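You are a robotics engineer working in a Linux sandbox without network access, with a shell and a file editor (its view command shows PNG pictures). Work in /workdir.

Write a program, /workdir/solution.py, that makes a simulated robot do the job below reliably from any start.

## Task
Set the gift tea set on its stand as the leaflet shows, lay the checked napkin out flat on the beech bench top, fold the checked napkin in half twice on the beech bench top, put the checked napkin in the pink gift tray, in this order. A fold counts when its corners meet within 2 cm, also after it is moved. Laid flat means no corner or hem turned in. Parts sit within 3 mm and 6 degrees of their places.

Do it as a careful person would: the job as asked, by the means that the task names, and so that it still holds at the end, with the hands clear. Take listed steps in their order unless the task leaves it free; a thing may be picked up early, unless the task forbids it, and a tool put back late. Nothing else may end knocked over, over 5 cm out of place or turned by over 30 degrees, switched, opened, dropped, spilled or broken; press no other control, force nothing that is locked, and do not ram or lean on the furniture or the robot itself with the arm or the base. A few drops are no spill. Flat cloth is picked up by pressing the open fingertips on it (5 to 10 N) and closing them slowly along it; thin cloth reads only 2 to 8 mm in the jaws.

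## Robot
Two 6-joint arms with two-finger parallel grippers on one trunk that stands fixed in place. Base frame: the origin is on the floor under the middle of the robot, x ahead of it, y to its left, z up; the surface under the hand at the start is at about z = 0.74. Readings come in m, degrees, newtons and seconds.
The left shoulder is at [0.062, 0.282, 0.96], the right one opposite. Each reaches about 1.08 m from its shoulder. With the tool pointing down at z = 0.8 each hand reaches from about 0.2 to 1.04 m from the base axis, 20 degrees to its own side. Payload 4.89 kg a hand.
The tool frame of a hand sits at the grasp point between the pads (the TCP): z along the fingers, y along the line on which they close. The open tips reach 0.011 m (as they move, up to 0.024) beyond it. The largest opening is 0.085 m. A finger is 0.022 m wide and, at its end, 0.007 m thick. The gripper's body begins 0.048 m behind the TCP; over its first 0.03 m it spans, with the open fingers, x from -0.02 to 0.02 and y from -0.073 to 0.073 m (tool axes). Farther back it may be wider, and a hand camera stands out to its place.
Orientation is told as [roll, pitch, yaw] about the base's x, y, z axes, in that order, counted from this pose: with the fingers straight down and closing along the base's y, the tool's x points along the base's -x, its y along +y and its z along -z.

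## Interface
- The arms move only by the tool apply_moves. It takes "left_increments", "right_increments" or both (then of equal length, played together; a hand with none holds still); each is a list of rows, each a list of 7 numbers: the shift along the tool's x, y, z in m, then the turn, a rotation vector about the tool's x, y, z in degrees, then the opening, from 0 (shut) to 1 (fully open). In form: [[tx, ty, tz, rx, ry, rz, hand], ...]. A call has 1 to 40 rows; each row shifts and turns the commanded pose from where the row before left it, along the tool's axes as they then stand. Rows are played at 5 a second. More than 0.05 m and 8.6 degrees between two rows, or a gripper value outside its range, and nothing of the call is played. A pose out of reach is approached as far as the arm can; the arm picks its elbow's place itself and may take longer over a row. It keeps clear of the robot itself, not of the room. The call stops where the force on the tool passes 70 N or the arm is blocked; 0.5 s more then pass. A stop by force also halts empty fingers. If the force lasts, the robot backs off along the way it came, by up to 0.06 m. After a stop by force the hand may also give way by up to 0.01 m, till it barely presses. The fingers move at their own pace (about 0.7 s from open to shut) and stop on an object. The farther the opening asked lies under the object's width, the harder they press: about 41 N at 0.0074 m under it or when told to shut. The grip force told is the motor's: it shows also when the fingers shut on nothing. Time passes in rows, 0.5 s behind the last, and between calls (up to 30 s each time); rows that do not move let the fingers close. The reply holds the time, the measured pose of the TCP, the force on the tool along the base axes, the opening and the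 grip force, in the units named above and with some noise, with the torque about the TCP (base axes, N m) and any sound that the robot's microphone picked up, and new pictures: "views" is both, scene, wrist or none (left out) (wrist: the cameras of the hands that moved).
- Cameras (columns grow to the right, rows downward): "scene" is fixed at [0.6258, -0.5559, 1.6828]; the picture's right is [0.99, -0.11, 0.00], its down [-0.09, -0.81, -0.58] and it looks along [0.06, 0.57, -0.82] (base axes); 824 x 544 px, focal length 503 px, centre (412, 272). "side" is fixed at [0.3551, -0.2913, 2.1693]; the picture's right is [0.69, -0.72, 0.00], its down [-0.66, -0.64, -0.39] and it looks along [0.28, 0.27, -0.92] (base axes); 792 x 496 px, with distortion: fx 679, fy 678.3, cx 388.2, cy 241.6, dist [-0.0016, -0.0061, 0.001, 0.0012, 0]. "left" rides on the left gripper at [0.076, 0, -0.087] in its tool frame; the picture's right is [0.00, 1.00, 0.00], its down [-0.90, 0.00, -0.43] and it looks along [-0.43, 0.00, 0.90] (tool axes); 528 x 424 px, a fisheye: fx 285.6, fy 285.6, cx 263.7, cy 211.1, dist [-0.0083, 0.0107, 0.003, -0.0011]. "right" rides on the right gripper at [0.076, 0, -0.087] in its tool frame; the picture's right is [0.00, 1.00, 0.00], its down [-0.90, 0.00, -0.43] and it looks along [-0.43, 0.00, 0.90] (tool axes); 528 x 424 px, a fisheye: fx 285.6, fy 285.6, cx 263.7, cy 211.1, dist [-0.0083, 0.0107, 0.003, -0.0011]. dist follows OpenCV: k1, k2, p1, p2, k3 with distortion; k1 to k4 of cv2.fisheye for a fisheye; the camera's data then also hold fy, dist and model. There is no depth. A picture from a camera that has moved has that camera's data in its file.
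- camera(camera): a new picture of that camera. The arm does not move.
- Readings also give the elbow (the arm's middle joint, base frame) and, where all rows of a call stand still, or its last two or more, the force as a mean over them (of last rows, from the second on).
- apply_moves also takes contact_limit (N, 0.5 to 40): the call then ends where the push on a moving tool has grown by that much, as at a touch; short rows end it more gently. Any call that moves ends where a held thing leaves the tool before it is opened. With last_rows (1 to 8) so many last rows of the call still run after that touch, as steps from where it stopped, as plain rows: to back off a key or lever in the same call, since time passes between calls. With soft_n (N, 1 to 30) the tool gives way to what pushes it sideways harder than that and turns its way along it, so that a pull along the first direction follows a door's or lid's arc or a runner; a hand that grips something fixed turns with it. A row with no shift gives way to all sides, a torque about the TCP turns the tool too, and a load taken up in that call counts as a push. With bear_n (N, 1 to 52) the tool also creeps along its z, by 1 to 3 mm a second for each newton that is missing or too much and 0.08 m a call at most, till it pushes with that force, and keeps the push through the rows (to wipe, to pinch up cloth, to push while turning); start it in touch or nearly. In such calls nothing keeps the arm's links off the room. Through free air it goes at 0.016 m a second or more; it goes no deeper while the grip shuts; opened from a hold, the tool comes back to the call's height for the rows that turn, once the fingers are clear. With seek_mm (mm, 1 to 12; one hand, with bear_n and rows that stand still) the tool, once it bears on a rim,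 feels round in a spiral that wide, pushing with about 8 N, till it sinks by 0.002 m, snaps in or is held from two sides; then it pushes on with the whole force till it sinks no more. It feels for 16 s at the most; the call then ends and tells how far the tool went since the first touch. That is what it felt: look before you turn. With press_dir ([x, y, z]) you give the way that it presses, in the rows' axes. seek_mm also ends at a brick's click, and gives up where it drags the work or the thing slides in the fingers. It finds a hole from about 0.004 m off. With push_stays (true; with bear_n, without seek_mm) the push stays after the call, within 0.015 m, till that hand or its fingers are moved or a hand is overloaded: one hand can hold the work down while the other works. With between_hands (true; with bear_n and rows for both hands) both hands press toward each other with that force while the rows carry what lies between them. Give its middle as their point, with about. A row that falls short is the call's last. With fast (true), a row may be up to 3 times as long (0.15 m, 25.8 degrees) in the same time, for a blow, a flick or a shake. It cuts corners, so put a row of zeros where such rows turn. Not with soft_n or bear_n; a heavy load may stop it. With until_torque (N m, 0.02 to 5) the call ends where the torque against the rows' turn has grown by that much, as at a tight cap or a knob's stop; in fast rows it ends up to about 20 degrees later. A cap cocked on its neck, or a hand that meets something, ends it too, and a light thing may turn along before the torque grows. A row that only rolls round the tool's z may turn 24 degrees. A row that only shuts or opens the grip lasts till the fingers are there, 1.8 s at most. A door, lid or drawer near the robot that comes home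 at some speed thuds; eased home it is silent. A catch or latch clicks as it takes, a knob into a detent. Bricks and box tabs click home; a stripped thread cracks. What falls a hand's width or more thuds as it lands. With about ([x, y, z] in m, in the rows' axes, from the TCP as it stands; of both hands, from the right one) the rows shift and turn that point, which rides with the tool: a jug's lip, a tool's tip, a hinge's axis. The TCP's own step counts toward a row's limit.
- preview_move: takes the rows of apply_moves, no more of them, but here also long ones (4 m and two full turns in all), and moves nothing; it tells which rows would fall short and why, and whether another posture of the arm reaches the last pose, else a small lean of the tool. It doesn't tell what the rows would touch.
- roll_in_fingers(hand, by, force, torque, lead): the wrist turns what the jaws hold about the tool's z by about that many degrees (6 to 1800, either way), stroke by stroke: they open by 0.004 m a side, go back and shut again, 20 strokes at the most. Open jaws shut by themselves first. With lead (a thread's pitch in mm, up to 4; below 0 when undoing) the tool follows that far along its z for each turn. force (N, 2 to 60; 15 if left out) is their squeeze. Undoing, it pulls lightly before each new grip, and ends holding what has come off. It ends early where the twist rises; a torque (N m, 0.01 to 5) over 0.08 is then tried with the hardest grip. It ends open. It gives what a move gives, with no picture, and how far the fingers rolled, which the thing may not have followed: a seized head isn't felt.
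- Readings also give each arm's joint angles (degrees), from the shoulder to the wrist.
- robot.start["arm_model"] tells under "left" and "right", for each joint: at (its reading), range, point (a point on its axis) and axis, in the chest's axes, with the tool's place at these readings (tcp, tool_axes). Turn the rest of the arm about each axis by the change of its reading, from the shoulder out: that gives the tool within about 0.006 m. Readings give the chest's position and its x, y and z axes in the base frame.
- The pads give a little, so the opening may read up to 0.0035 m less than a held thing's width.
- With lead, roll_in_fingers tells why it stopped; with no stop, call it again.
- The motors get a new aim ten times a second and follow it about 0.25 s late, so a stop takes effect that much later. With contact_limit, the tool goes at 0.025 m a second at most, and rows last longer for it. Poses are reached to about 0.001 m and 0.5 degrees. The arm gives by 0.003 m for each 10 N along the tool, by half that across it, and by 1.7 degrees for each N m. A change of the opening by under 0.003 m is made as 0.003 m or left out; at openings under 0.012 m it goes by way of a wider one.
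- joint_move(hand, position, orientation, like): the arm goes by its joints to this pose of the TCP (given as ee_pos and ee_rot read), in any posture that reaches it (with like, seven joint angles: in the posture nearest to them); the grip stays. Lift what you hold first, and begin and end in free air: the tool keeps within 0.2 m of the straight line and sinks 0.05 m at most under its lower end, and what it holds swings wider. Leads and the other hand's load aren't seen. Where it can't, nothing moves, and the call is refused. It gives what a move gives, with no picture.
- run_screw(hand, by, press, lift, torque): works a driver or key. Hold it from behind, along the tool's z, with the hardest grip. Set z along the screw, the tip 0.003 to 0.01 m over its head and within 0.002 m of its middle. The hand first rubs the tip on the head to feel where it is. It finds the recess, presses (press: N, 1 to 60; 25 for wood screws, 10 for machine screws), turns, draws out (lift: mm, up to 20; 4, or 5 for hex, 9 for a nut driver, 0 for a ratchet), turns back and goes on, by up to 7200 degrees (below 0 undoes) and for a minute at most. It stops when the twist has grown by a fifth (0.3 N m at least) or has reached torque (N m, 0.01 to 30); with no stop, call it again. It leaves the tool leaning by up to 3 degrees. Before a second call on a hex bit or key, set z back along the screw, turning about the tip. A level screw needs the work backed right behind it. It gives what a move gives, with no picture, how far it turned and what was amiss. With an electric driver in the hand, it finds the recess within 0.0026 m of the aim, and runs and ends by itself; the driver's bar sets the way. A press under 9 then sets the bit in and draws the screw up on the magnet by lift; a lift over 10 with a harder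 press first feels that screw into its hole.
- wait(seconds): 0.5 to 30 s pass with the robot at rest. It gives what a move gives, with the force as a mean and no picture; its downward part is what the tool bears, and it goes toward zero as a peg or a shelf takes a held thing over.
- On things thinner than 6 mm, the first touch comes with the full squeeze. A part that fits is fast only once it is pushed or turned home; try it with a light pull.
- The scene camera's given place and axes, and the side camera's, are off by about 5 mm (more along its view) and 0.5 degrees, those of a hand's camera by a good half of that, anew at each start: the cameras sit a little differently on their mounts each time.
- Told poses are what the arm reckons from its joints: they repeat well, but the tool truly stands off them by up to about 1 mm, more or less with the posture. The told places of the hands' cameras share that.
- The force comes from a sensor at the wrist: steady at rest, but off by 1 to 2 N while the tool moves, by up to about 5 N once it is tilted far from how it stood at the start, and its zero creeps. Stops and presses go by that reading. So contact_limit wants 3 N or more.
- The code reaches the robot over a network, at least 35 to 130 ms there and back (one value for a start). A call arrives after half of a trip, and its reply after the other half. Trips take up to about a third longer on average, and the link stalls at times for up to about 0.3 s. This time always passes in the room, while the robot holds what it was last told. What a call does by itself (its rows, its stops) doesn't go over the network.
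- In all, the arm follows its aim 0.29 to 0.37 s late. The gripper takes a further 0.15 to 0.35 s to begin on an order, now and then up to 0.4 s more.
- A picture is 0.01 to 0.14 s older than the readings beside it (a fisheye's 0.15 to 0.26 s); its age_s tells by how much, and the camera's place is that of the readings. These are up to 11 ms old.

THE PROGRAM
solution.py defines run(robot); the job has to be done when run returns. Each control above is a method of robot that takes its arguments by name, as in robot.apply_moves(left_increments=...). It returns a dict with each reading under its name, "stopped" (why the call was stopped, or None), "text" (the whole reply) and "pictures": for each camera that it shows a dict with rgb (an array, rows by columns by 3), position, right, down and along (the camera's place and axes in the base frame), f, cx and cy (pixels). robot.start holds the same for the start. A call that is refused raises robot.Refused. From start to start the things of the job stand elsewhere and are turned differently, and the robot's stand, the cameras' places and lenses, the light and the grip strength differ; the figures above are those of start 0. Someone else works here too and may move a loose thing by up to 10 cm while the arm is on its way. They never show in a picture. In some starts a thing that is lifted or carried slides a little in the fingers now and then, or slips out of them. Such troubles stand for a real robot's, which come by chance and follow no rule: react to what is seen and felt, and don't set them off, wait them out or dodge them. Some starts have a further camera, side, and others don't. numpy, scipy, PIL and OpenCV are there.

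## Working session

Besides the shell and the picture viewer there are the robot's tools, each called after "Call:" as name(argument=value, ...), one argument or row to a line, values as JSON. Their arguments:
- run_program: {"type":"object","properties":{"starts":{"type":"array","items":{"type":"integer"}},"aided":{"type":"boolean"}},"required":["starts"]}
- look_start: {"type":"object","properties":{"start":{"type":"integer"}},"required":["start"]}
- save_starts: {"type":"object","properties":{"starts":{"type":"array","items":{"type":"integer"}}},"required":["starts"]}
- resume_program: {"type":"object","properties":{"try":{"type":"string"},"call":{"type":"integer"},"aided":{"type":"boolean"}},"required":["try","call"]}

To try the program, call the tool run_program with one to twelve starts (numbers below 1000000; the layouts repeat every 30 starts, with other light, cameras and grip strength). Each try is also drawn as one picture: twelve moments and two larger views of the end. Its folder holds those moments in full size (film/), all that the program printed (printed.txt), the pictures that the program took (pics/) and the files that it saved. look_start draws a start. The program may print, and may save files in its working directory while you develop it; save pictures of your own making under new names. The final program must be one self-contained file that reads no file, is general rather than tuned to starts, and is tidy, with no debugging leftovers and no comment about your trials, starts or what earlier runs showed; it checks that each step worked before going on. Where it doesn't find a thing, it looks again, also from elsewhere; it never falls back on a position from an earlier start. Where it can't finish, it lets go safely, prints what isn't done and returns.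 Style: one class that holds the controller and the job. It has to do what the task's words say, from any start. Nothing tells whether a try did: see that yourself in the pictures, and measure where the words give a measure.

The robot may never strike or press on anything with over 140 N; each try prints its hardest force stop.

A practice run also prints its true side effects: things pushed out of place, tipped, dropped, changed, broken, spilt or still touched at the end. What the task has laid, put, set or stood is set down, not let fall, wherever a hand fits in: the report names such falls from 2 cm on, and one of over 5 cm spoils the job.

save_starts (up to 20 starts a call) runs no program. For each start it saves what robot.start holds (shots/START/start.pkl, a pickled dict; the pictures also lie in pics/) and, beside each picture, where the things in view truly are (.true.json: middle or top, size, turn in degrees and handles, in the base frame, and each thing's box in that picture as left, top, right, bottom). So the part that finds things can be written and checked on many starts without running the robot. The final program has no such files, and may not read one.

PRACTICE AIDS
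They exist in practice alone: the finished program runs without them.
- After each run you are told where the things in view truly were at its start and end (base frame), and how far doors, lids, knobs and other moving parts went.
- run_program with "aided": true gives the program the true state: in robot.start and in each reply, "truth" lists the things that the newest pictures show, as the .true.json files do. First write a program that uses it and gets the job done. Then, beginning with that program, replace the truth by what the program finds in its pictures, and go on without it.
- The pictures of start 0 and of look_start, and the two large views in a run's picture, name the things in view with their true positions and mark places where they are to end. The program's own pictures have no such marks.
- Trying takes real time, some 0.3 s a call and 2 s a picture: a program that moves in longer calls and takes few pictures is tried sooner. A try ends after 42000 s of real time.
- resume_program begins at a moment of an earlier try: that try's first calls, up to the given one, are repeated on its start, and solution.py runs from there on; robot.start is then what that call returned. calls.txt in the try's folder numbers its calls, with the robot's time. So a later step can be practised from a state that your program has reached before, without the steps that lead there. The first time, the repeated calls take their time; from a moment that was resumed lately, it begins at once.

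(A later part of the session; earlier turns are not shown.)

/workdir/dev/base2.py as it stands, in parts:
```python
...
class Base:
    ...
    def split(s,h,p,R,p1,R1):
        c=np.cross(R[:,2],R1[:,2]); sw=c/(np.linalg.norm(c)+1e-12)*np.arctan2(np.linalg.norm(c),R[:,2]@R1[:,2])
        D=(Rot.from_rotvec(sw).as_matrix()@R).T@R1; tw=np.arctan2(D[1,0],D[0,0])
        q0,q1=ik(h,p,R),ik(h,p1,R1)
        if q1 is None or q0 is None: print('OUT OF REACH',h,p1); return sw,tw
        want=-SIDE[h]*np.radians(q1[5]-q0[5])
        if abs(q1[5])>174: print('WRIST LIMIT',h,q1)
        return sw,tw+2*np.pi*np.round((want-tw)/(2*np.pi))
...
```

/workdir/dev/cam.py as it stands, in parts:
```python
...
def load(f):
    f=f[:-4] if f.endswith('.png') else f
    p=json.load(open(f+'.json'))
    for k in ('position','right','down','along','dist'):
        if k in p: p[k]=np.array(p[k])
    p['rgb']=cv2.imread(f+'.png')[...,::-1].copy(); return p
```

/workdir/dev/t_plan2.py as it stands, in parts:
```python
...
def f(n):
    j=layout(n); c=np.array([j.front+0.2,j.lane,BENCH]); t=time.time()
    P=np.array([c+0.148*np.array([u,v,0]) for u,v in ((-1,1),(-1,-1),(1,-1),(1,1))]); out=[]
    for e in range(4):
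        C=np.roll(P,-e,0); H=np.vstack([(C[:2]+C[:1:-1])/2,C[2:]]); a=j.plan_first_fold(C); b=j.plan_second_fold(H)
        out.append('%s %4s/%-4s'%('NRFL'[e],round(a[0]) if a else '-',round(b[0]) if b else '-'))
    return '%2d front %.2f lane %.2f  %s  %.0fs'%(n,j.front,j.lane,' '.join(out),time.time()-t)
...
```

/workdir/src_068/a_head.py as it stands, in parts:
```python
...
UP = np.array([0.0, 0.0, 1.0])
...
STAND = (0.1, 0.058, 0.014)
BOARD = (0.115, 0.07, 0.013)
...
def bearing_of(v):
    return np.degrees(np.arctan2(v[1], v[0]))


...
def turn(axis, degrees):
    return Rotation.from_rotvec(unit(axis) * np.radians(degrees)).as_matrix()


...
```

```bash
cd /workdir && cat src/g_fold.py && cat dev/m11.py && cat dev/m7.py && cat dev/log.py
```

```text
    # ------------------------------------------------------------------ folding the napkin

    def fold_arc(self, hand, start, a, b, end):
        """Poses that carry a pinched point in an arc from a to b."""
        arc = np.radians(np.linspace(0, 180, 9)[1:])
        points = [level(a + (b - a) * (1 - np.cos(t)) / 2, BENCH + 0.008 + 0.32 * np.linalg.norm(b - a) * np.sin(t)) for t in arc]
        return [self.touching(point, pose[1]) for point, pose in zip(points, between(hand, start, end, np.minimum(arc / 2.7, 1)))]

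    def landing_ways(self, hand, point, out, outer):
        """Costs and poses of a hand that leans out over the point with that finger (1 or -1) below."""
        ways = [(2 * (45 - lean) + abs(tilt), self.touching(point, turn(out, tilt) @ tool(outer * np.cross(UP, out), out, lean)))
                for lean in (45, 32, 20) for tilt in (0, 15, -15, 30, -30)]
        return [(cost, pose) for cost, pose in ways
                if all(reach(hand, *station[hand]) and self.clear(station) for station in [{hand: pose}, *self.release({hand: pose})])]

    def plan_fold(self, points):
        """Grips and stations that carry the first two corners over onto the opposite ones; or None.

        The parts in the fingers unroll onto these corners; the pinches draw the napkin a little toward themselves."""
        hands = ("left", "right") if points[0, 1] > points[1, 1] else ("right", "left")
        spots, targets = ([self.corner_of(points, i) for i in pair] for pair in ((0, 1), (3, 2)))
        held = [level(spot["tip"] + GATHER * spot["inward"], BENCH + 0.012) for spot in spots]
        landings = [level(target["tip"] + (GATHER - 0.004) * target["inward"] + 0.005 * unit(points[0] - points[3]), BENCH + 0.008)
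                    for target in targets]
        plans = []
        for fingers in itertools.product((1, -1), repeat=2):
            starts = [[(4 * angle(axes[:, 2], -UP), self.touching(point, axes)) for axes in self.pinch_ways(hand, spot, (0, 15, -15, 30, -30))
                       if finger * axes[:, 1] @ spot["inward"] > 0] for hand, spot, point, finger in zip(hands, spots, held, fingers)]
            ends = [self.landing_ways(hand, point, -target["inward"], finger)
                    for hand, target, point, finger in zip(hands, targets, landings, fingers)]
            starts, ends = (sorted(((a[0] + b[0], dict(zip(hands, (a[1], b[1])))) for a, b in itertools.product(*ways)),
                                   key=lambda pair: pair[0]) for ways in (starts, ends))
            starts = itertools.islice((pair for pair in starts if self.free(pair[1])), 6)
            ends = itertools.islice((pair for pair in ends if all(map(self.free, [pair[1], *self.release(pair[1])]))), 5)
            plans += [(a[0] + b[0], a[1], b[1]) for a, b in itertools.product(starts, ends)]
        for cost, start, end in sorted(plans, key=lambda plan: plan[0]):
            arcs = [self.fold_arc(hand, start[hand], a, b, end[hand]) for hand, a, b in zip(hands, held, landings)]
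            stations = [start, *(dict(zip(hands, pair)) for pair in zip(*arcs))]
            if (all(abs(turns(hand, start[hand], end[hand])[1]) < 150 for hand in SIDE)
                    and self.carriable([*stations, *self.release(end), stations[4]])):
                self.log('plan',round(cost),[(h,round(angle(start[h][1][:,2],-UP)),round(angle(end[h][1][:,2],-UP))) for h in hands])
                self.cost=cost
                return {hand: (spot, start[hand][1]) for hand, spot in zip(hands, spots)}, stations
        return None

    def see_folded(self, sides, slack, close=False):
        """The folded napkin's figure, the edge with the first fold first; it must have about these sides."""
        shape = self.quadrangle(self.see_napkin())
        if shape:
            first = np.argmax((shape["points"] + np.roll(shape["points"], -1, 0)) @ self.spine)
            points = np.roll(shape["points"], -first, 0)
            shape = self.see_closely(points, (points[:2] + points[:1:-1]) / 2) if close else {key: np.roll(shape[key], -first, 0) for key in shape}
        self.log('folded',shape and (shape['sides'],shape['lack'],np.round(shape['bay'],4)))
        if not shape or np.abs(shape["sides"] - NAPKIN * np.tile(sides, 2)).max() > slack:
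            raise Trouble("the napkin's edges do not meet")
        return shape

    @staticmethod
    def right_first(points):
        """Corners of the folded napkin (the first fold's ends first) in the order: right loose, right, left, left loose."""
        return points[[2, 1, 0, 3] if points[1, 1] < points[0, 1] else [3, 0, 1, 2]]

    def fold_first(self):
        """Lays the napkin out and folds it in half, if possible toward the robot."""
        points = self.lay_out()
        self.log('flat',points); self.frame=None; self.nap('flat')
        for corners in sorted((np.roll(points, -edge, 0) for edge in range(4)), key=lambda c: (c[3] - c[0])[0])[::3]:
            plan = self.plan_fold(corners)
            if plan:
                break
        else:
            raise Trouble("the arms do not reach for the first fold")
        grips, stations = plan
        self.pinch(grips, exact=True)
        self.follow(stations, 0.02)
        self.let_go(stations[-1], stations[4])
        self.nap('released')
        self.napkin, self.spine = (corners.mean(0) + corners[2:].mean(0)) / 2, unit(corners[0] - corners[3])

    def shove(self, point, direction, goal, goal_direction):
        """Presses the open fingertips on the folded napkin and slides it along the bench with them."""
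        ways = []
        for side, lean in itertools.product((1, -1), (0, 15, -15)):
            start, end = (self.touching(level(p, BENCH + 0.005), tool(side * d, d, lean), 1.0) for p, d in ((point, direction), (goal, goal_direction)))
            stations = [{"right": pose} for pose in (self.aloft(start, BENCH + 0.05), start, end, self.aloft(end, BENCH + 0.05))]
            if self.carriable(stations) and self.clear(stations[1], 1.0) and self.clear(stations[2], 1.0):
                ways.append((self.effort("right", start) + 10 * abs(lean), stations))
        if not ways:
            raise Trouble("the arm does not reach to slide the napkin")
        above, start, end, _ = (station["right"] for station in min(ways, key=lambda way: way[0])[1])
        self.travel({"right": above}, 1.0, BENCH + 0.05)
        self.go("right", self.to(*start, rows=3))
        self.go("right", self.to(rows=8), self.to(*end), self.to(rows=2), step=0.012, degrees=2, bear_n=4)
        self.go("right", self.to(self.pose("right")[0] + 0.05 * UP, rows=4))

    def slide_to_edge(self, shape, x, overhang):
        """Slides the folded napkin to that x, till its right end hangs over the bench's edge.

        Returns the point where that end is to be taken, the length beyond it, the way to the left end, and that end."""
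        points, edge = self.right_first(shape["points"]), self.right_edge - 0.011
        length = np.linalg.norm(points[2:].mean(0) - points[:2].mean(0))
        goal = np.array([x, edge + 0.065 - overhang, BENCH])
        for _ in range(3):
            along = unit(points[2:].sum(0) - points[:2].sum(0))
            self.park("left")
            self.shove(points[2:].mean(0) - (length - 0.065) * along, along, goal, heading(90))
            self.napkin = goal + (length / 2 - 0.065) * heading(90)
            points = self.right_first(self.see_folded(((length - 0.04) / NAPKIN, 0.5), 0.04, close=length > 0.2)["points"])
            along = unit(points[2:].sum(0) - points[:2].sum(0))
            far_end = points[3] + VARIANT.get('share',0.45) * (points[2] - points[3])
            on_bench = (far_end[1] - edge + 0.004) / along[1]
            self.log('depth',length-on_bench,length,along)
            self.frame=(points[3],unit(points[3]-points[0]),unit(points[2]-points[3])); self.nap('before' if length>0.2 else 'slid')
            if abs(length - on_bench + 0.005 - overhang) < 0.005:
                return level(far_end - on_bench * along, BENCH + 0.002), length - on_bench, along, far_end
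        raise Trouble("the napkin could not be slid over the edge")

    @staticmethod
    def leaning(point, along, side, pitch, opening=0.0):
        """Station of the right hand with its lower fingertip at the point, leaning by pitch toward along."""
        axes = tool(side * np.cross(UP, along), along, pitch)
        return {"right": (point - tip_reach(opening) * axes[:, 2] + opening * JAWS / 2 * np.sign(axes[2, 1]) * axes[:, 1], axes)}

    def carry_from_edge(self, grip, along, path, pitches, back):
        """Takes the overhanging end by its faces, carries it along the path (point, direction, share of the pitching) and lets go."""
        for final, first, side in itertools.product(pitches, (-72, -62), (1, -1)):
            scoop = [self.leaning(grip - out * along + z * UP, along, side, first, opening) for out, z, opening in
                     ((0.06, 0.1, 0.8), (0.06, -0.042, 0.8), (0, -0.042, 0.8), (0, -0.012, 0.8), (0, -0.002, 0.4), (0, 0, 0))]
            stations = [self.leaning(point, way, side, first + share * (final - first)) for point, way, share in path]
            leaving = self.release(stations[-1], back)
            if self.carriable(scoop + stations + leaving) and all(self.clear(station, tray=False) for station in stations + leaving):
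                self.log('turning',first,final,side)
                break
        else:
            raise Trouble("the arm does not reach to carry the napkin from the edge")
        self.travel(scoop[0], 0.8)
        self.follow(scoop[1:3], 0.015)
        self.go("right", *(self.to(*station["right"], opening, 4) for station, opening in zip(scoop[3:], (0.8, 0.4, 0))), self.to(rows=3))
        self.log('edge grip',self.width('right'),self.force('right'))
        if not self.holding("right"):
            raise Trouble("the napkin's end was missed")
        self.follow(stations, 0.02); self.nap('arc')
        self.let_go(stations[-1], leaving[-1], back)

    def smooth(self, floor=0.0, bend=0.0):
        """Strokes the twice folded napkin's loose corners down."""
        points = self.right_first(self.see_folded((0.5, 0.5), 0.03)["points"]) if not floor else self.see_folded((0.5, 0.5), 0.03)["points"]
        stack = 3 if not floor else 2 + points[2:, 1].argmax()
        self.settle(points[stack], self.corner_of(points, stack)["inward"], 0.016, 0.007 + floor, bend)

    def fold_second(self):
        """Folds the right end of the once folded napkin onto the left one."""
        V=VARIANT
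        self.settle_corners(self.see_folded((1, 0.5), 0.03), (2, 3))
        shape = self.see_folded((1, 0.5), 0.011, close=True)
        grip, depth, along, far_end = self.slide_to_edge(shape, self.napkin[0], 0.022)
        chord = level(far_end - (depth + V.get('short',0.007)) * along, BENCH + 0.013) - grip
        path = [(grip + chord * (1 - np.cos(t)) / 2 + 0.42 * np.linalg.norm(chord) * np.sin(t) * UP, along, np.interp(t, (0.3, 2.7), (0, 1)))
                for t in np.radians(np.linspace(0, 180, 13)[1:])]
        self.carry_from_edge(grip, along, path, (50, 40, 30), 0.045)
        self.nap('released2')
        self.napkin = far_end - NAPKIN / 4 * along
        self.smooth(); self.nap('smoothed')
        self.look(['right'],self.napkin,0.22,(90,135,45),tilts=(35,25,15))

    def in_tray(self):
        """Whether all of the napkin lies within the tray's walls."""
        border = self.see_napkin()["border"]
        self.see_tray()
        self.log('in tray',np.abs((border - self.tray[0]) @ turn(UP, self.tray[1]))[:, :2].max())
        return np.abs((border - self.tray[0]) @ turn(UP, self.tray[1]))[:, :2].max() < TRAY[0] + 0.003

    def put_in_tray(self):
        """Takes the napkin by its second fold at the bench's edge and draws it over the tray's wall into the tray."""
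        shape = self.see_folded((0.5, 0.5), 0.02)
        grip, depth, along, _ = self.slide_to_edge(shape, self.front + 0.11, 0.027)
        self.slide_tray(np.array([self.front + 0.34, self.right_edge + 0.15, BENCH]), 0.0)
        across = heading(90 + self.tray[1])
        path = [(grip + way * along + z * UP, along, share) for way, z, share in ((0.01, 0.05, 0.3), (0.05, 0.12, 0.7), (0.1, 0.165, 1))]
        path += [(self.tray[0] + way * across + z * UP, across, 1) for way, z in
                 ((0.15, 0.165), (0.15, 0.135), (0.1, 0.115), (0.03, 0.06), (-0.02, 0.028), (depth - NAPKIN / 4, 0.016))]
        self.napkin = self.tray[0]
        self.carry_from_edge(grip, along, path, (-45, -35, -25), 0.03)
        self.nap('loaded')
        self.smooth(0.004); self.nap('stroked')
        self.look(['right'],self.napkin,0.22,(90,135,45),tilts=(35,25,15))
        self.see_folded((0.5, 0.5), 0.02, close=True)
        self.smooth(0.004, 0.011); self.nap('bent')
        if not self.in_tray():
            raise Trouble("the napkin does not lie in the tray")
def main(j):
    V=VARIANT; j.tag='cloth'
    along=np.array([0.0186,0.9998,0]); depth=0.0222; o,u,v=j.frame
    grip=level(o+0.45*0.147*v-(0.14846-depth)*along,BENCH+0.002)
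    first,final,side=-72,V.get('final',50),1
    scoop=[j.leaning(grip-out*along+z*UP,along,side,first,op) for out,z,op in ((0.06,0.1,0.8),(0.06,-0.042,0.8),(0,-0.042,0.8),(0,-0.012,0.8),(0,-0.002,0.4),(0,0,0))]
    if V.get('prepare'):
        j.go('right',j.to(*scoop[4]['right'],0.4,3),j.to(*scoop[3]['right'],0.8,3)); j.follow(scoop[2::-1],0.02)
        j.slide_tray(np.array([0.72,-0.118,BENCH]),0.0); j.slide_tray(np.array([0.5,-0.122,BENCH]),0.0)
        j.travel(scoop[0],0.8); j.follow(scoop[1:3],0.015)
        j.go("right", *(j.to(*station["right"], opening, 4) for station, opening in zip(scoop[3:], (0.8, 0.4, 0))), j.to(rows=3))
        j.nap('gripped')
    end=(j.tray[0]-grip)@along+NAPKIN/4-depth; j.log('end',end)
    path=[(grip+(way if way>0 else end+way)*along+z*UP,along,share) for way,z,share in V['path']]
    st=[j.leaning(p,w,side,first+s*(final-first)) for p,w,s in path]
    j.log('ok',j.carriable(st))
    for t,b,d in itertools.product((55,45,35),(90,60,120,30,150),(0.35,0.42)):
        pose=j.viewpoint(j.tray[0]+[0,-0.07,0.04],d,b,t)
        if reach('left',*pose) and j.route({'left':pose}) and all(j.free({**s,'left':pose}) for s in st): j.travel({'left':pose},1.0); j.log('view',b,t,d); break
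    k=0
    for n in V['stops']+[len(st)]:
        j.follow(st[k:n],V.get('step',0.02)); k=n; j.nap('arc'); j.shoot('left')
    j.let_go(st[-1],j.release(st[-1],0.03)[-1],0.03); j.nap('loaded'); j.shoot('left')
    j.look(['right'],j.tray[0],0.25,tilts=(5,15))
def main(j):
    V=globals().get('VARIANT',{})
    if not STATE:
        P=j.survey()
        if V.get('tea',1): j.take_stock(P); j.set_tea()
    j.tag='cloth'
    j.pack_napkin(); j.park('left')
    j.slide_tray(*j.tray_home,walls=(270,90,180)); j.nap('end')
    if V.get('tea',1): j.tag=''; j.heap=j.heap[:0]; j.set_tea()
    j.park('left','right')


import pickle, time, traceback, base64, sys
class Proxy:
    def __init__(s,robot,job): s.r=robot; s.j=job; s.n=0; s.start=robot.start; s.Refused=robot.Refused; s.states={}
    def __getattr__(s,name):
        f=getattr(s.r,name)
        def call(**k):
            s.states[s.n]=pickle.dumps({a:v for a,v in s.j.__dict__.items() if a not in('robot','reading','shots','truth','seen_truth','lines')})
            r=f(**k); s.n+=1; return r
        return call
class Dev(TeaSetJob):
    def __init__(self, robot):
        super().__init__(Proxy(robot,self)); self.shots=[]; self.tag=''; self.truth={}; self.note(robot.start); self.lines=open('log.txt','w')
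        if STATE:
            n,st=pickle.loads(base64.b64decode(STATE)); self.__dict__.update(st); self.robot.n=n
            if 'left_ee_pos' not in self.reading: self.reading=robot.wait(seconds=0.5); self.robot.n+=1
            self.opening={h:float(min(1,self.width(h)/JAWS)) if self.width(h)>0.004 else 0.0 for h in SIDE}
    def note(self,r):
        T={}
        for t in r.get('truth') or []: T.setdefault(t['name'],[]).append(t)
        for k,v in T.items():
            if k!='gift teacup' or len(v)>=len(self.truth.get(k,[])): self.truth[k]=v
        self.seen_truth=T
    def log(self,*a):
        with np.printoptions(precision=4,suppress=True,legacy='1.25'): print(self.reading['time_s'],'#%d'%self.robot.n,' '.join(str(x) for x in a).replace('array','').replace('\n',''),file=self.lines,flush=True)
    def shoot(self,hand):
        r=self.robot.camera(camera=hand); self.note(r); raw=dict(r['pictures'][hand])
        self.shots.append(dict(hand=hand,raw={**raw,'rgb':cv2.imencode('.png',raw['rgb'])[1]},tag=self.tag,truth=self.seen_truth,mount=self.mount[hand],balance=self.balance[hand],call=self.robot.n,reading={k:v for k,v in self.reading.items() if k not in('pictures','truth','text','arm_model')}))
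        f=sys._getframe(1); names=[]
        while f and len(names)<4: names.append(f.f_code.co_name); f=f.f_back
        self.shots[-1]['by']=names
        nap=self.seen_truth.get('checked napkin')
        self.log('shot',len(self.shots)-1,hand,'/'.join(names[:3]),([[round(1000*o[0]),round(1000*o[1]),round(1000*o[2]-740)] for o in nap[0]['own_corners']],nap[0]['lies_open']) if nap and self.tag=='cloth' else '')
        return self.develop(hand,raw)
    def told(self,kind,pose):
        c=pose[0]+pose[1]@{'pot':[0.0041,0,0.0235],'lid':[0,0,0.013],'cup':[0.0017,0,0.0115]}[kind]
        out='at %s tilt %.1f yaw %.1f'%((1000*c).round(1),angle(pose[1][:,2],UP),bearing_of(pose[1][:,0]))
        T=self.seen_truth.get({'pot':'gift teapot','lid':'coiled teapot lid','cup':'gift teacup'}[kind])
        if T:
            t=min(T,key=lambda t:np.linalg.norm(t['centre']-c)); out+=' ERR %s true tilt %d yaw %d'%((1000*(c-t['centre'])).round(1),t['tilt'],t['yaw'])
        return out
    def nap(self,label):
        self.note(self.robot.camera(camera='scene')); nap=self.seen_truth.get('checked napkin')
        if nap:
            C=np.array(nap[0]['own_corners']); D=sorted(round(1000*np.linalg.norm(a-b)) for a,b in itertools.combinations(C,2))
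            self.log('NAP',label,[[round(1000*o[0]),round(1000*o[1]),round(1000*o[2]-740)] for o in C],D,nap[0]['lies_open'])
            if getattr(self,'frame',None):
                o,u,v=self.frame; o=C.mean(0) if label in('pinched','drawn','loaded','end') else o
                self.log('REL',label,' '.join('%d,%d,%d'%(1000*(c-o)@u,1000*(c-o)@v,1000*c[2]-740) for c in C),'max',max([d for d in D if d<100] or [0]),'top',round(1000*nap[0]['top_z']-740))
    def finish(self):
        self.robot.states[self.robot.n]=pickle.dumps({a:v for a,v in self.__dict__.items() if a not in('robot','reading','shots','truth','seen_truth','lines')})
        pickle.dump(self.shots,open('shots.pkl','wb')); pickle.dump(self.robot.states,open('states.pkl','wb'))
def run(robot):
    j=Dev(robot)
    try: main(j)
    except Exception as e: print(repr(e)[:200]); j.log(traceback.format_exc())
    j.finish()
```

```bash
cd /workdir && cat dev/t_plan7.py && sed -n 1,40p dev/t_plan2.py && cat dev/off.py && cat src/d_tea.py | sed -n 1,60p
```

```text
exec(open('dev/t_plan2.py').read().split('def f(n)')[0].replace("04[1-4]_start{n}","04[1-46]_start{n}"))
def f(n):
    j=layout(n); out=[]
    for dx in (0.19,0.21,0.24):
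        c=np.array([j.front+dx,j.lane,BENCH])
        P=np.array([c+0.148*np.array([u,v,0]) for u,v in ((-1,1),(-1,-1),(1,-1),(1,1))])
        out.append('F%4s'%(round(j.cost) if j.plan_fold(np.roll(P,-2,0)) else '-'))
    return '%2d front %.2f lane %.2f  %s'%(n,j.front,j.lane,' '.join(out))
with Pool(2) as pool:
    R=list(pool.imap(f,range(30)))
    for a,b in zip(R[:15],R[15:]): print(a,'   ',b)
exec(open('dev/sim.py').read())
from multiprocessing import Pool
import time
def layout(n):
    run=sorted(glob.glob(f'/workdir/runs/04[1-4]_start{n}'))[-1]
    S=pickle.load(open(run+'/states.pkl','rb')); st=pickle.loads(S[max(S)])
    start=pickle.load(open('/workdir/shots/0/start.pkl','rb'))
    j=TeaSetJob(Dry(start)); j.__dict__.update({k:st[k] for k in ('front','right_edge','leaflet','stand','board','tray','tray_home')})
    j.log=lambda *a:None; j.nap=lambda *a:None
    j.slide_tray=lambda m,y:setattr(j,'tray',(m,y)); j.make_room(); j.park('left','right'); return j
def f(n):
    j=layout(n); c=np.array([j.front+0.2,j.lane,BENCH]); t=time.time()
    P=np.array([c+0.148*np.array([u,v,0]) for u,v in ((-1,1),(-1,-1),(1,-1),(1,1))]); out=[]
    for e in range(4):
        C=np.roll(P,-e,0); H=np.vstack([(C[:2]+C[:1:-1])/2,C[2:]]); a=j.plan_first_fold(C); b=j.plan_second_fold(H)
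        out.append('%s %4s/%-4s'%('NRFL'[e],round(a[0]) if a else '-',round(b[0]) if b else '-'))
    return '%2d front %.2f lane %.2f  %s  %.0fs'%(n,j.front,j.lane,' '.join(out),time.time()-t)
if __name__=='__main__':
  with Pool(2) as pool:
    for l in pool.imap(f,range(30)): print(l)
import pickle,sys,glob,json
src=''.join(open(f).read() for f in sorted(glob.glob('/workdir/src/[a-y]_*.py')))
exec(compile(src,'all','exec'))
class Fake:
    def __init__(s,start): s.start=start
def job(i): return TeaSetJob(Fake(pickle.load(open(f'/workdir/shots/{i}/start.pkl','rb'))))
def save(name,ims,cols):
    ims=[np.clip(i,0,255).astype(np.uint8) if i.ndim==3 else np.dstack([np.clip(i,0,255).astype(np.uint8)]*3) for i in ims]
    h=max(i.shape[0] for i in ims); w=max(i.shape[1] for i in ims); W=np.zeros((h*((len(ims)+cols-1)//cols),w*cols,3),np.uint8)
    for k,i in enumerate(ims): W[k//cols*h:k//cols*h+i.shape[0],k%cols*w:k%cols*w+i.shape[1]]=i
    cv2.imwrite('/workdir/v/'+name+'.png',W[...,::-1])
def shots(run):
    S=pickle.load(open(f'/workdir/runs/{run}/shots.pkl','rb')); j=TeaSetJob(Fake(S[0]['reading'])); out=[]
    for s in S:
        j.reading=s['reading']; j.mount[s['hand']]=s['mount'] if not isinstance(s['mount'],tuple) else j.mount[s['hand']]; j.balance[s['hand']]=s.get('balance',np.ones(3,np.float32)); raw={**s['raw'],'rgb':cv2.imdecode(s['raw']['rgb'],1)}
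        p=j.develop(s['hand'],raw); p.update(tag=s['tag'],truth=s['truth'],by=s.get('by'),reading=s['reading']); p['told']=np.array(raw['position']); out.append(p)
        if len(out)==4 and isinstance(s['mount'],tuple):
            for h in SIDE:
                if [q for q in out if q['hand']==h]: j.calibrate([q for q in out if q['hand']==h])
    return j,out
R21=['021_start%d'%i for i in (0,3,4,7,8,11,19,24,25,22)]
def target(p,D=0.165): t,A=p['tool']; return t+A@(CAMERA+D*np.array([-0.259,0,0.966]))
def crop(p,c,r=50,s=2):
    u,v=project(p,np.array(c,float)); return cv2.resize(cv2.getRectSubPix(p['rgb'],(2*r,2*r),(float(u),float(v))),None,fx=s,fy=s,interpolation=cv2.INTER_CUBIC)

    # ------------------------------------------------------------------ seeing the tea set

    def fit_stand(self, pictures):
        """Fits the stand to the edges of its top and of its free seats, if enough of them are in view."""
        ways = np.array([heading(a) for a in range(0, 360, 15)])
        points = [level(seat) + radius * ways for seat, radius in zip(SEATS, SEAT_RADII)]
        outward = [-ways] * len(SEATS)
        for way, half, length in zip(ways[::6], STAND[:2] * 2, STAND[1::-1] * 2):
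            points.append((half - 0.0005) * way + np.linspace(-0.9, 0.9, 20)[:, None] * length * np.cross(UP, way))
            outward.append(np.tile(way, (20, 1)))
        points, outward = np.vstack(points) + STAND[2] * UP, np.vstack(outward)
        steps, place = np.arange(-0.007, 0.0071, 0.00025), np.array([*self.stand[0][:2], self.stand[1]])
        for _ in range(3):
            axes, found = turn(UP, place[2]), []
            lines = level(place, BENCH) + (points[:, None] + steps[:, None] * outward[:, None]) @ axes.T
            for picture in pictures:
                u, v = project(picture, lines).astype(np.float32).transpose(2, 0, 1)
                colours = cv2.remap(picture["rgb"], u, v, cv2.INTER_LINEAR)
                drop = -gaussian_filter1d(colours[..., 2], 2, order=1) / (colours[:, :8, 2].mean(1, keepdims=True) + 1)
                peaks = (drop > 0.018) & (drop >= np.roll(drop, 1, 1)) & (drop >= np.roll(drop, -1, 1))
                plain = cv2.remap(picture["seen"], u, v, cv2.INTER_NEAREST).all(1) & (np.abs(marks(colours, 0.1)).max(1) < 0.4)
                plain &= np.linalg.norm(lines[:, 0] - picture["position"], axis=1) < 0.26
                found += [(i, lines[i, peaks[i].argmax()] if peaks[i].any() else lines[i, 0]) for i in np.flatnonzero(plain)]
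            if len(found) < 45:
                return
            index, edges = (np.array(column) for column in zip(*found))

            def offsets(place):
                return 1000 * (((edges - level(place, BENCH)) @ turn(UP, place[2]) - points[index]) * outward[index]).sum(1)

            place = least_squares(offsets, place, loss="cauchy", f_scale=0.7, x_scale=[0.001, 0.001, 0.5]).x
        self.share = np.mean(np.abs(offsets(place)) < 1.5), len(found)
        if np.mean(np.abs(offsets(place)) < 2.5) < 0.6:
            raise Trouble("the stand is not where it was")
        self.stand = (level(place, BENCH), place[2])

    def see_stand(self):
        """Close pictures of the stand, which is looked for anew if it is not where it was."""
        for shift in SHIFTS:
            self.park("right")
            pictures = self.look_round(self.stand[0], 0.21)
            with contextlib.suppress(Trouble):
                self.fit_stand(pictures)
                return pictures
            self.stand = self.find_stand(self.overview(shift)) or self.stand
        raise Trouble("the stand was not found")

    def take_stock(self, pictures):
        """Finds the loose parts of the tea set in these pictures of the bench, then fits each anew among the others."""
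        cell, self.loose, spots = 0.003, [], []
        low, high = (self.front - 0.01, self.right_edge), (self.front + 0.55, self.right_edge + 1.25)
        image, seen, places = self.plan_view(pictures, low, high, cell, BENCH + 0.022)
        coloured = seen & (np.abs(marks(image, 0.5)) > 0.5) & (self.leaflet_gap(places) > 0.01)
        coloured &= box_gap(places, self.tray, TRAY) > 0.01
        while len(self.loose) < 8:
            for part in self.parts():
                coloured &= np.linalg.norm((places - middle_of(*part))[..., :2], axis=-1) > RADIUS[part[0]] + 0.006
            share = cv2.GaussianBlur(coloured.astype(np.float32), (0, 0), 0.012 / cell)
            if share.max() < 0.15:
```

```bash
cd /workdir && sed -n 60,349p src/d_tea.py
```

```text
            if share.max() < 0.15:
                break
            spot = places[np.unravel_index(share.argmax(), share.shape)]
            coloured &= np.linalg.norm(places - spot, axis=-1) > 0.02
            spots += [spot] * self.identify(pictures, spot)
        for spot in spots:
            self.loose.pop(0)
            self.identify(pictures, spot)

    def identify(self, pictures, spot):
        """Adds the part that best explains the pictures at this spot to the loose ones. False if none does."""
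        views = sorted((window(picture, spot, 0.06, 0.0015, self.parts()) for picture in pictures), key=lambda view: -view["span"])
        views, fits = [view for view in views if view["seen"].mean() > 0.4][:3], []
        for middle in [centred(views, spot), *(spot + 0.012 * (UP + heading(a)) for a in range(0, 360, 72))] if views else []:
            fits += [(kind, *search(views, kind, middle)) for kind in SHAPES]
            kind, pose, _ = min(fits, key=lambda fit: fit[2])
            doubts = [mismatch(view, kind, pose) for view in views[:2]]
            if np.mean(doubts) < 0.28:
                break
        if not fits or min(doubts) > 0.7:
            return False
        self.loose.append((kind, pose))
        return True

    def stand_frame(self):
        return self.stand[0], turn(UP, self.stand[1])

    def parts(self):
        """The parts whose places are known, other than the one being worked on."""
        return self.loose + [(ORDER[slot], joined(self.stand_frame(), pose)) for slot, pose in self.placed.items()]

    def place_of(self, slot):
        """The pose at which the leaflet shows this part."""
        p = self.placed[0][0] + LID_HEIGHT * UP if ORDER[slot] == "lid" else level(SEATS[max(0, slot - 1)], SEAT_FLOOR)
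        return joined(self.stand_frame(), (p, np.eye(3)))

    def off_place(self, slot, pose):
        """How far a part is from its place, as a share of what the task allows."""
        p, axes = within(self.place_of(slot), pose)
        twist = angle(axes[:, 2], UP) if ORDER[slot] == "lid" else np.degrees(Rotation.from_matrix(axes).magnitude())
        self.log("off", slot, p * 1000, twist, angle(axes[:, 2], UP))
        return max(np.hypot(*p[:2]) / 0.003, abs(p[2]) / 0.006, twist / 6)

    def look_round(self, target, distance=0.18):
        """Close pictures of a point from three sides."""
        sides = [(75, 100, 50, 125), (180, 155, 205), (285, 260, 310, 235)]
        if self.pose("left")[1][1, 0] < 0:
            sides.reverse()
        pictures = [self.look(["left"], target, distance, bearings, (25, 12)) for bearings in sides]
        return [picture for picture in pictures if picture]

    def examine(self, pictures, kind, pose):
        """The exact pose of a part that is thought to be near this pose, or None if it is not there."""
        middle = middle_of(kind, pose)
        views = [window(picture, middle, RADIUS[kind] + 0.015, 0.001, self.parts()) for picture in pictures]
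        pose = min(refine(views, kind, pose, 1.5), search(views, kind, centred(views, middle)), key=lambda fit: fit[1])[0]
        views = [window(picture, middle_of(kind, pose), RADIUS[kind] + 0.004, 0.0005, self.parts()) for picture in pictures]
        pose = refine(views, kind, pose, 1.0)[0]
        self.log("examine", kind, [round(mismatch(view, kind, pose), 2) for view in views], self.told(kind, pose))
        if len(views) < 2 or np.mean([mismatch(view, kind, pose) for view in views]) > 0.35:
            return None
        balls = balls_of(kind, pose)
        low = (balls[:, 2] - balls[:, 3]).min() - BENCH
        floors = (0, SEAT_FLOOR if box_gap(pose[0], self.stand, STAND) < 0.003 else BOARD[2], BOARD[2] - LID_HOLE * (kind == "lid"))
        rise = min((floor - low for floor in floors), key=abs)
        return pose[0] + rise * (abs(rise) < 0.002) * UP, pose[1]

    def glimpse(self, picture, kind, pose, held):
        """The pose of a part right before or in the fingers, from one picture; None if it is not there."""
        view = window(picture, middle_of(kind, pose), RADIUS[kind] + 0.008, 0.0005, self.parts())
        *sideways, along = np.hstack([view["axes"].T, np.zeros((3, 3))])
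        freedom = np.vstack([sideways, np.eye(6)[3:] if held else np.zeros((0, 6))])
        found, error = refine([view], kind, refine([view], kind, pose, 2.5, freedom)[0], 1.0, freedom)
        if held:
            slid, less = refine([view], kind, found, 1.0, np.vstack([freedom, along]))
            found = slid if less < 0.7 * error else found
        self.log("glimpse", held, round(mismatch(view, kind, found), 2), 1000 * (middle_of(kind, found) - middle_of(kind, pose)) @ picture["tool"][1],
                 Rotation.from_matrix(found[1] @ pose[1].T).as_rotvec(degrees=True) @ picture["tool"][1], self.told(kind, found))
        return found if mismatch(view, kind, found) < 0.4 else None

    # ------------------------------------------------------------------ moving the tea set

    def floor_gap(self, points):
        """Distance of the points from the bench and the flat things on it."""
        boxes = ((self.stand, STAND, self.play / 6), (self.board, BOARD, self.play / 3), (self.tray, TRAY, 0.008))
        gaps = [box_gap(points, place, np.add(size, (doubt, doubt, 0))) for place, size, doubt in boxes]
        return np.min([points[..., 2] - BENCH, self.leaflet_gap(points), *gaps], 0)

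    def cramped(self, p, axes, width):
        """The cost of working the jaws at these tool poses; infinite where they would touch something."""
        cost, fit = np.full(len(p), np.inf), np.flatnonzero(axes[:, 2, 2] < -0.3)
        points = np.vstack([gripper_points((width + play) / JAWS, 0.1) for play in (0, self.play)])
        margin = np.clip((tip_reach(width / JAWS) - points[:, 2] - 0.005) / 5, 0, 0.007)
        floor = (self.floor_gap(p[fit, None] + points @ axes[fit].transpose(0, 2, 1)) - margin).min(1, initial=1.0)
        fit, floor = fit[floor > 0], floor[floor > 0]
        balls = self.obstacles()
        shut, wide, cloth = (gripper_gap(some[np.linalg.norm(some[:, :3] - p[0], axis=1) < 0.17], p[fit], axes[fit], (width + play) / JAWS)
                             for some, play in ((balls, 0), (balls, self.play), (self.heap, self.play)))
        price = (np.degrees(np.arccos(-axes[fit, 2, 2].clip(-1, 1))) / 32) ** 2 + np.maximum(0, 0.003 - floor) / 0.003
        price += np.maximum(0, 0.01 - wide) / 0.003 + np.clip(-cloth / 0.003, 0, 4)
        cost[fit] = np.where((shut > -0.0005) & (wide > 0.0025), price, np.inf)
        return cost

    def obstacles(self):
        return np.vstack([np.zeros(4), *(balls_of(*part) for part in self.parts())])

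    def free_spot(self, near):
        """A bare place on the bench for setting a part down in between."""
        x, y = np.meshgrid(self.front + np.arange(0.1, 0.35, 0.02), self.right_edge + np.arange(0.4, 1.1, 0.02))
        spots = np.column_stack([x.ravel(), y.ravel(), np.full(x.size, BENCH)])
        things = np.vstack([self.heap, self.obstacles()])[:, :3]
        room = np.min([box_gap(spots, *box) for box in ((self.stand, STAND), (self.board, BOARD), (self.tray, TRAY))]
                      + [np.linalg.norm(spots[:, None] - things, axis=-1).min(1), self.leaflet_gap(spots) - 0.05], 0)
        return spots[np.argmax(np.minimum(room, 0.09) - 0.03 * np.linalg.norm(spots - near, axis=1) - 0.03 * spots[:, 0])]

    def rests(self, kind, pose):
        """Poses at a free spot from which a part settles more nearly upright, with their costs."""
        spot = self.free_spot(pose[0])
        (tilt, side), way = LYING[kind], bearing_of(pose[1][2])
        leans = [(np.eye(3), 4), (pose[1], 26)]
        leans += [(turn(heading(way + aside - 90), lean), 4 + lean / 7) for lean in RIGHTING[kind] for aside in (-30, 0, 30)]
        leans += [(turn(heading(up - 90), tilt), 9 if angle(pose[1][2], UP) > tilt + 20 else 17) for up in ((side, -side) if side else (way,))]
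        for axes, price in leans:
            balls = balls_of(kind, (np.zeros(3), axes))
            yield (spot - (balls[:, 2] - balls[:, 3]).min() * UP, axes), price

    def carry_way(self, kind, grip, width, start, end):
        """The two tool poses between which a part is carried, as low as is safe; None if there is no way."""
        start, end = joined(start, grip), joined(end, grip)
        held, points = within(grip, (np.zeros(3), np.eye(3))), gripper_points((width + self.play) / JAWS, 0.02)
        others = self.obstacles()
        if not all(reach("left", p - back * axes[:, 2], axes) for p, axes in (start, end) for back in (0, 0.035)):
            return None
        for lift in (0.02, 0.035, 0.05, 0.07, 0.1):
            heights = [middle_of(kind, joined(pose, held))[2] for pose in (start, end)]
            over = [(p + (max(heights) + lift - z) * UP, axes) for (p, axes), z in zip((start, end), heights)]
            for p, axes in between("left", *over, np.linspace(0, 1, 25)):
                balls = balls_of(kind, joined((p, axes), held))
                gaps = np.linalg.norm(balls[:, None, :3] - others[:, :3], axis=-1) - balls[:, 3:] - others[:, 3]
                if min(gaps.min(), (self.floor_gap(balls[:, :3]) - balls[:, 3]).min(), self.floor_gap(p + points @ axes.T).min(),
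                       gripper_gap(np.vstack([others, self.heap]), p[None], axes[None], (width + self.play) / JAWS)[0]) < 0.008:
                    break
            else:
                return over if self.passable([{"left": pose} for pose in (start, start, *over, end)]) else None
        return None

    def carries(self, kind, pose, goal):
        """Grips (tool pose in the part's axes, width) and the poses to which they could take a part, best first."""
        holds = []
        for width, p, axes, cost in grips(kind):
            taken = joined(pose, (p, axes))
            cost = cost + self.cramped(*taken, width)
            fit = [i for i in np.flatnonzero(cost < cost.min() + 12) if reach("left", taken[0][i], taken[1][i])]
            holds += [(width, p[fit], axes[fit], cost[fit])] * bool(fit)
        for targets, limit in (([(goal, 0)], 6), ([(goal, 0), *self.rests(kind, pose)], np.inf)):
            options = []
            for (width, p, axes, cost), (target, price) in itertools.product(holds, targets):
                total = cost + price + self.cramped(*joined(target, (p, axes)), width)
                options += [(total[i], (p[i], axes[i]), width, target) for i in np.argsort(total)[:80] if total[i] < limit]
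            for total, grip, width, target in sorted(options, key=lambda option: option[0]):
                self.total = total
                ends = [target] if target is goal else [(target[0], turn(UP, yaw) @ target[1]) for yaw in range(0, 360, 30)]
                yield from ((grip, width, end) for end in sorted(ends, key=lambda end: 20 * end[1][0, 2] * (end[1][2, 2] < 0.65) - np.trace(pose[1].T @ end[1])))

    def plan_carry(self, kind, pose, goal):
        """The best grip with a free way; where there is none, the fingers do with less play."""
        for self.play in (PLAY, PLAY / 2):
            for grip, width, end in itertools.islice(self.carries(kind, pose, goal), 1500):
                (p, axes), (p1, axes1) = joined(pose, grip), joined(end, grip)
                over = self.cramped(p1[None], axes1[None], width)[0] < np.inf and self.carry_way(kind, grip, width, pose, end)
                if over and self.route({"left": (p - 0.035 * axes[:, 2], axes)}):
                    self.log("plan", kind, round(self.total, 1), "play", self.play, "width", round(width, 3), "direct", end is goal, "tilts", round(angle(axes[:, 2], -UP)),
                             round(angle(axes1[:, 2], -UP)), "rest", round(angle(end[1][:, 2], UP)), "grip", grip[0], grip[1][:, 1], "end", end[0])
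                    return grip, width, over, end
        raise Trouble(f"no way to take the {kind}")

    def feel_way(self, p, axes, beyond=0.0):
        """Moves the left hand straight there, slowly at the end. Returns how far short it touched something."""
        way = unit(p - self.pose("left")[0])
        touched = (self.go("left", self.to(p - 0.005 * way, axes), step=0.004, contact_limit=5)
                   or self.go("left", self.to(p + beyond * way), step=0.0008, contact_limit=3))
        short = (p - self.pose("left")[0]) @ way
        self.log("feel", touched, round(1000 * short, 1), self.force("left"))
        if touched:
            self.go("left", self.to(self.pose("left")[0] - 0.0005 * way))
        return short

    def take_part(self, kind, pose, grip, width):
        """Grips a part, if it is still there. Returns its pose."""
        p, axes = joined(pose, grip)
        self.travel({"left": (p - 0.035 * axes[:, 2], axes)}, (width + self.play) / JAWS)
        pose = self.glimpse(self.shoot("left"), kind, pose, False)
        if pose is None or np.linalg.norm(joined(pose, grip)[0] - p) > 0.004:
            raise Trouble(f"the {kind} has moved")
        if self.feel_way(*joined(pose, grip)) > 0.002:
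            raise Trouble(f"the fingers met something on their way to the {kind}")
        self.go("left", self.to(opening=(width + 0.002) / JAWS, rows=3), self.to(opening=(width - 0.005) / JAWS, rows=2), self.to(rows=4))
        self.log("gripped", self.width("left"), self.reading["left_gripper_force"], self.force("left"))
        if self.reading["left_gripper_force"] < 8 or abs(self.width("left") - width + 0.001) > 0.004:
            raise Trouble(f"the {kind} is not in the fingers as planned")
        return pose

    def carry(self, kind, pose, slot):
        """Takes a part to its place, or sets it down more nearly upright. Returns where it was left."""
        goal = self.place_of(slot)
        if angle(pose[1][:, 2], UP) < 3:
            pose = (pose[0], turn(UP, bearing_of(pose[1][:, 0])))
        grip, width, over, end = self.plan_carry(kind, pose, goal)
        direct = end is goal
        pose = self.take_part(kind, pose, grip, width)
        held = within(self.pose("left"), pose)
        p, axes = joined(end, grip)
        self.go("left", *(self.to(*pose) for pose in over), step=0.015, degrees=6)
        for attempt in range(3):
            self.go("left", self.to(p + 0.018 * UP, axes), self.to(rows=2), step=0.01)
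            picture = self.shoot("left")
            seen = self.glimpse(picture, kind, joined(self.pose("left"), held), True)
            if seen is None:
                raise Trouble(f"the {kind} has left the fingers")
            if direct:
                self.fit_stand([picture])
                end = self.place_of(slot)
            self.log("stand", self.share, self.stand, self.truth.get("tea set stand"))
            held = within(self.pose("left"), seen)
            if kind == "lid":
                end = (end[0], Rotation.from_rotvec(swing(seen[1][:, 2], end[1][:, 2])).as_matrix() @ seen[1])
            p, axes = joined(end, within(held, (np.zeros(3), np.eye(3))))
            self.go("left", self.to(p + 0.012 * UP, axes), step=0.005)
            if self.feel_way(p, axes, 0.005) < 0.003:
                break
        self.go("left", self.to(opening=(width + 0.003) / JAWS, rows=2), self.to(rows=2), self.to(opening=(width + self.play) / JAWS, rows=2), self.to(rows=3))
        self.go("left", self.to(self.pose("left")[0] - 0.035 * axes[:, 2]), step=0.008)
        return end

    def set_part(self, slot):
        """Brings one part to its place, looking at it anew after every move."""
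        kind, missed = ORDER[slot], []
        for attempt in range(12):
            goal = self.place_of(slot)
            spare = {i: np.linalg.norm(pose[0] - goal[0]) + sum(np.linalg.norm(pose[0] - p) < 0.015 for p in missed)
                     for i, (name, pose) in enumerate(self.loose) if name == kind}
            guess = self.loose.pop(min(spare, key=spare.get))[1] if spare else goal
            try:
                pictures = self.look_round(middle_of(kind, guess))
                if box_gap(guess[0], self.stand, STAND) < 0.02:
                    self.fit_stand(pictures)
                pose = self.examine(pictures, kind, guess)
                if pose is None:
                    missed.append(guess[0])
                    raise Trouble(f"the {kind} is not where it was")
                if self.off_place(slot, pose) < 0.45 + 0.04 * attempt:
                    self.placed[slot] = within(self.stand_frame(), pose)
                    return
                self.loose.append((kind, self.carry(kind, pose, slot)))
            except Trouble as trouble:
                self.log("TROUBLE", trouble)
                self.let_go_part()
                self.see_stand()
                pictures = self.overview(SHIFTS[attempt % 3])
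                self.board = self.find_board(pictures) or self.board
                self.take_stock(pictures)
                self.park("right")
        raise Trouble(f"the {kind} could not be set in its place")

    def let_go_part(self):
        p, axes = self.pose("left")
        if self.reading["left_gripper_force"] > 8:
            self.go("left", self.to(level(p, BENCH)), step=0.002, contact_limit=3)
        self.go("left", self.to(opening=(self.width("left") + self.play) / JAWS, rows=3), self.to(rows=3))
        self.go("left", self.to(self.pose("left")[0] - 0.03 * axes[:, 2]), step=0.008)

    def check_tea(self):
        """Looks at the stand and keeps as placed only the parts that still sit in their places."""
        pictures = self.see_stand()
        for slot in sorted(self.placed):
            was = joined(self.stand_frame(), self.placed.pop(slot))
            if ORDER[slot] != "lid" or 0 in self.placed:
                pose = self.examine(pictures, ORDER[slot], was)
                if pose is not None and self.off_place(slot, pose) < 0.9:
                    self.placed[slot] = within(self.stand_frame(), was)

    def set_tea(self):
        """Sets what is missing on the stand, in the leaflet's order."""
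        for _ in range(3):
            self.check_tea()
            if len(self.placed) == len(ORDER):
                return
            for slot in range(len(ORDER)):
                if slot not in self.placed:
                    self.set_part(slot)
```

```bash
cd /workdir && cat dev/sim.py && cat > dev/t_leaf.py <<'EOF'
exec(open('dev/t_plan2.py').read().split('def f(n)')[0].replace("04[1-4]_start{n}","04[1-46]_start{n}"))
for n in range(30):
    run=sorted(glob.glob(f'/workdir/runs/04[1-46]_start{n}'))[-1]
    S=pickle.load(open(run+'/states.pkl','rb')); st=pickle.loads(S[max(S)])
    F,R=st['front'],st['right_edge']; foot,back,half=st['leaflet']; a=np.cross(UP,back)
    e=foot-half*a
    h=st['tray_home'] or st['tray']
    ends=[place[0][1] - np.abs(turn(UP, place[1])[1, :2]) @ size[:2] for place, size in ((st['stand'], STAND), (st['board'], BOARD))]
    lane=min(ends[0] - 0.235, ends[1] - 0.22, 0.0)
    print('%2d F %.2f R %.2f | leaflet right end %.3f %.3f yaw %.0f half %.2f| tray %.2f %.2f %.0f | lane %.2f stand/board end %.2f %.2f'%(n,F,R,e[0]-F,e[1]-R,bearing_of(back),half,h[0][0]-F,h[0][1]-R,h[1],lane-R,ends[0]-R,ends[1]-R))
EOF
OMP_NUM_THREADS=1 python3 dev/t_leaf.py
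```

```text
# kinematic dry run: a robot that only moves, and shows the saved pictures of a run
exec(open('dev/off.py').read())
class Dry:
    class Refused(Exception): pass
    def __init__(s,reading): s.start=dict(reading); s.r=dict(reading); s.r['stopped']=None; s.r['text']=''
    def camera(s,camera): return {'pictures':{camera:None}}
    def apply_moves(s,**k):
        for h in SIDE:
            if h+'_increments' in k:
                p=np.array(s.r[h+'_ee_pos']); A=Rotation.from_euler('xyz',s.r[h+'_ee_rot'],degrees=True).as_matrix()@np.diag([-1.,1,-1])
                for row in k[h+'_increments']:
                    assert np.linalg.norm(row[:3])<=0.05 and np.linalg.norm(row[3:6])<=8.6
                    p=p+A@row[:3]; A=A@Rotation.from_rotvec(row[3:6],degrees=True).as_matrix()
                    if not arm(h,p,A): print('UNREACH',h,p)
                s.r[h+'_ee_pos']=p; s.r[h+'_ee_rot']=Rotation.from_matrix(A@np.diag([-1.,1,-1])).as_euler('xyz',degrees=True); s.r[h+'_opening']=max(0.002,row[6]*0.085)
        return dict(s.r)
 0 F 0.44 R -0.38 | leaflet right end 0.572 0.365 yaw 13 half 0.25| tray 0.18 0.12 3 | lane 0.34 stand/board end 0.57 0.61
 1 F 0.44 R -0.48 | leaflet right end 0.515 0.391 yaw -1 half 0.22| tray 0.19 0.18 32 | lane 0.40 stand/board end 0.67 0.62
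 2 F 0.29 R -0.48 | leaflet right end 0.528 0.340 yaw 10 half 0.22| tray 0.16 0.15 5 | lane 0.39 stand/board end 0.71 0.61
 3 F 0.34 R -0.43 | leaflet right end 0.528 0.398 yaw 3 half 0.22| tray 0.19 0.24 24 | lane 0.38 stand/board end 0.62 0.61
 4 F 0.39 R -0.38 | leaflet right end 0.466 0.464 yaw -11 half 0.23| tray 0.17 0.26 -11 | lane 0.28 stand/board end 0.52 0.61
 5 F 0.44 R -0.43 | leaflet right end 0.461 0.367 yaw -14 half 0.27| tray 0.20 0.24 -11 | lane 0.39 stand/board end 0.65 0.61
 6 F 0.34 R -0.43 | leaflet right end 0.467 0.433 yaw -12 half 0.24| tray 0.14 0.18 14 | lane 0.31 stand/board end 0.55 0.60
 7 F 0.44 R -0.33 | leaflet right end 0.588 0.296 yaw 19 half 0.32| tray 0.22 0.16 5 | lane 0.33 stand/board end 0.66 0.61
 8 F 0.39 R -0.38 | leaflet right end 0.430 0.345 yaw -15 half 0.22| tray 0.15 0.17 -19 | lane 0.32 stand/board end 0.56 0.61
 9 F 0.34 R -0.53 | leaflet right end 0.498 0.389 yaw -6 half 0.29| tray 0.18 0.22 8 | lane 0.33 stand/board end 0.56 0.60
10 F 0.34 R -0.48 | leaflet right end 0.586 0.435 yaw 15 half 0.22| tray 0.16 0.22 0 | lane 0.38 stand/board end 0.64 0.60
11 F 0.44 R -0.38 | leaflet right end 0.548 0.397 yaw 10 half 0.30| tray 0.18 0.19 -31 | lane 0.37 stand/board end 0.60 0.61
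12 F 0.44 R -0.48 | leaflet right end 0.467 0.347 yaw -13 half 0.27| tray 0.16 0.13 2 | lane 0.28 stand/board end 0.51 0.61
13 F 0.44 R -0.43 | leaflet right end 0.458 0.368 yaw -5 half 0.27| tray 0.15 0.23 -5 | lane 0.37 stand/board end 0.62 0.59
14 F 0.34 R -0.38 | leaflet right end 0.546 0.421 yaw 3 half 0.26| tray 0.20 0.16 0 | lane 0.38 stand/board end 0.64 0.60
15 F 0.34 R -0.48 | leaflet right end 0.555 0.416 yaw 21 half 0.22| tray 0.21 0.18 -8 | lane 0.39 stand/board end 0.63 0.61
16 F 0.29 R -0.38 | leaflet right end 0.512 0.374 yaw 11 half 0.22| tray 0.17 0.24 -23 | lane 0.37 stand/board end 0.60 0.61
17 F 0.44 R -0.33 | leaflet right end 0.531 0.353 yaw 14 half 0.22| tray 0.15 0.16 6 | lane 0.33 stand/board end 0.62 0.61
18 F 0.39 R -0.48 | leaflet right end 0.444 0.490 yaw -6 half 0.22| tray 0.17 0.16 3 | lane 0.39 stand/board end 0.70 0.61
19 F 0.29 R -0.53 | leaflet right end 0.441 0.346 yaw -14 half 0.22| tray 0.20 0.14 8 | lane 0.35 stand/board end 0.59 0.61
20 F 0.34 R -0.48 | leaflet right end 0.420 0.374 yaw -16 half 0.22| tray 0.22 0.16 3 | lane 0.38 stand/board end 0.71 0.60
21 F 0.44 R -0.43 | leaflet right end 0.411 0.411 yaw -18 half 0.22| tray 0.17 0.16 -19 | lane 0.39 stand/board end 0.70 0.61
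22 F 0.29 R -0.53 | leaflet right end 0.495 0.408 yaw 0 half 0.23| tray 0.16 0.17 -19 | lane 0.39 stand/board end 0.66 0.61
23 F 0.39 R -0.53 | leaflet right end 0.519 0.241 yaw 1 half 0.29| tray 0.23 0.22 -2 | lane 0.39 stand/board end 0.68 0.61
24 F 0.44 R -0.38 | leaflet right end 0.564 0.407 yaw 11 half 0.28| tray 0.18 0.26 -9 | lane 0.35 stand/board end 0.58 0.61
25 F 0.39 R -0.33 | leaflet right end 0.447 0.416 yaw -14 half 0.25| tray 0.20 0.23 -8 | lane 0.31 stand/board end 0.55 0.61
26 F 0.39 R -0.48 | leaflet right end 0.472 0.384 yaw -15 half 0.29| tray 0.17 0.17 21 | lane 0.39 stand/board end 0.63 0.61
27 F 0.29 R -0.48 | leaflet right end 0.535 0.383 yaw 14 half 0.29| tray 0.14 0.19 6 | lane 0.33 stand/board end 0.56 0.61
28 F 0.34 R -0.53 | leaflet right end 0.532 0.183 yaw 7 half 0.27| tray 0.18 0.15 -12 | lane 0.38 stand/board end 0.62 0.61
29 F 0.34 R -0.43 | leaflet right end 0.469 0.373 yaw -14 half 0.22| tray 0.15 0.22 2 | lane 0.36 stand/board end 0.59 0.61
```

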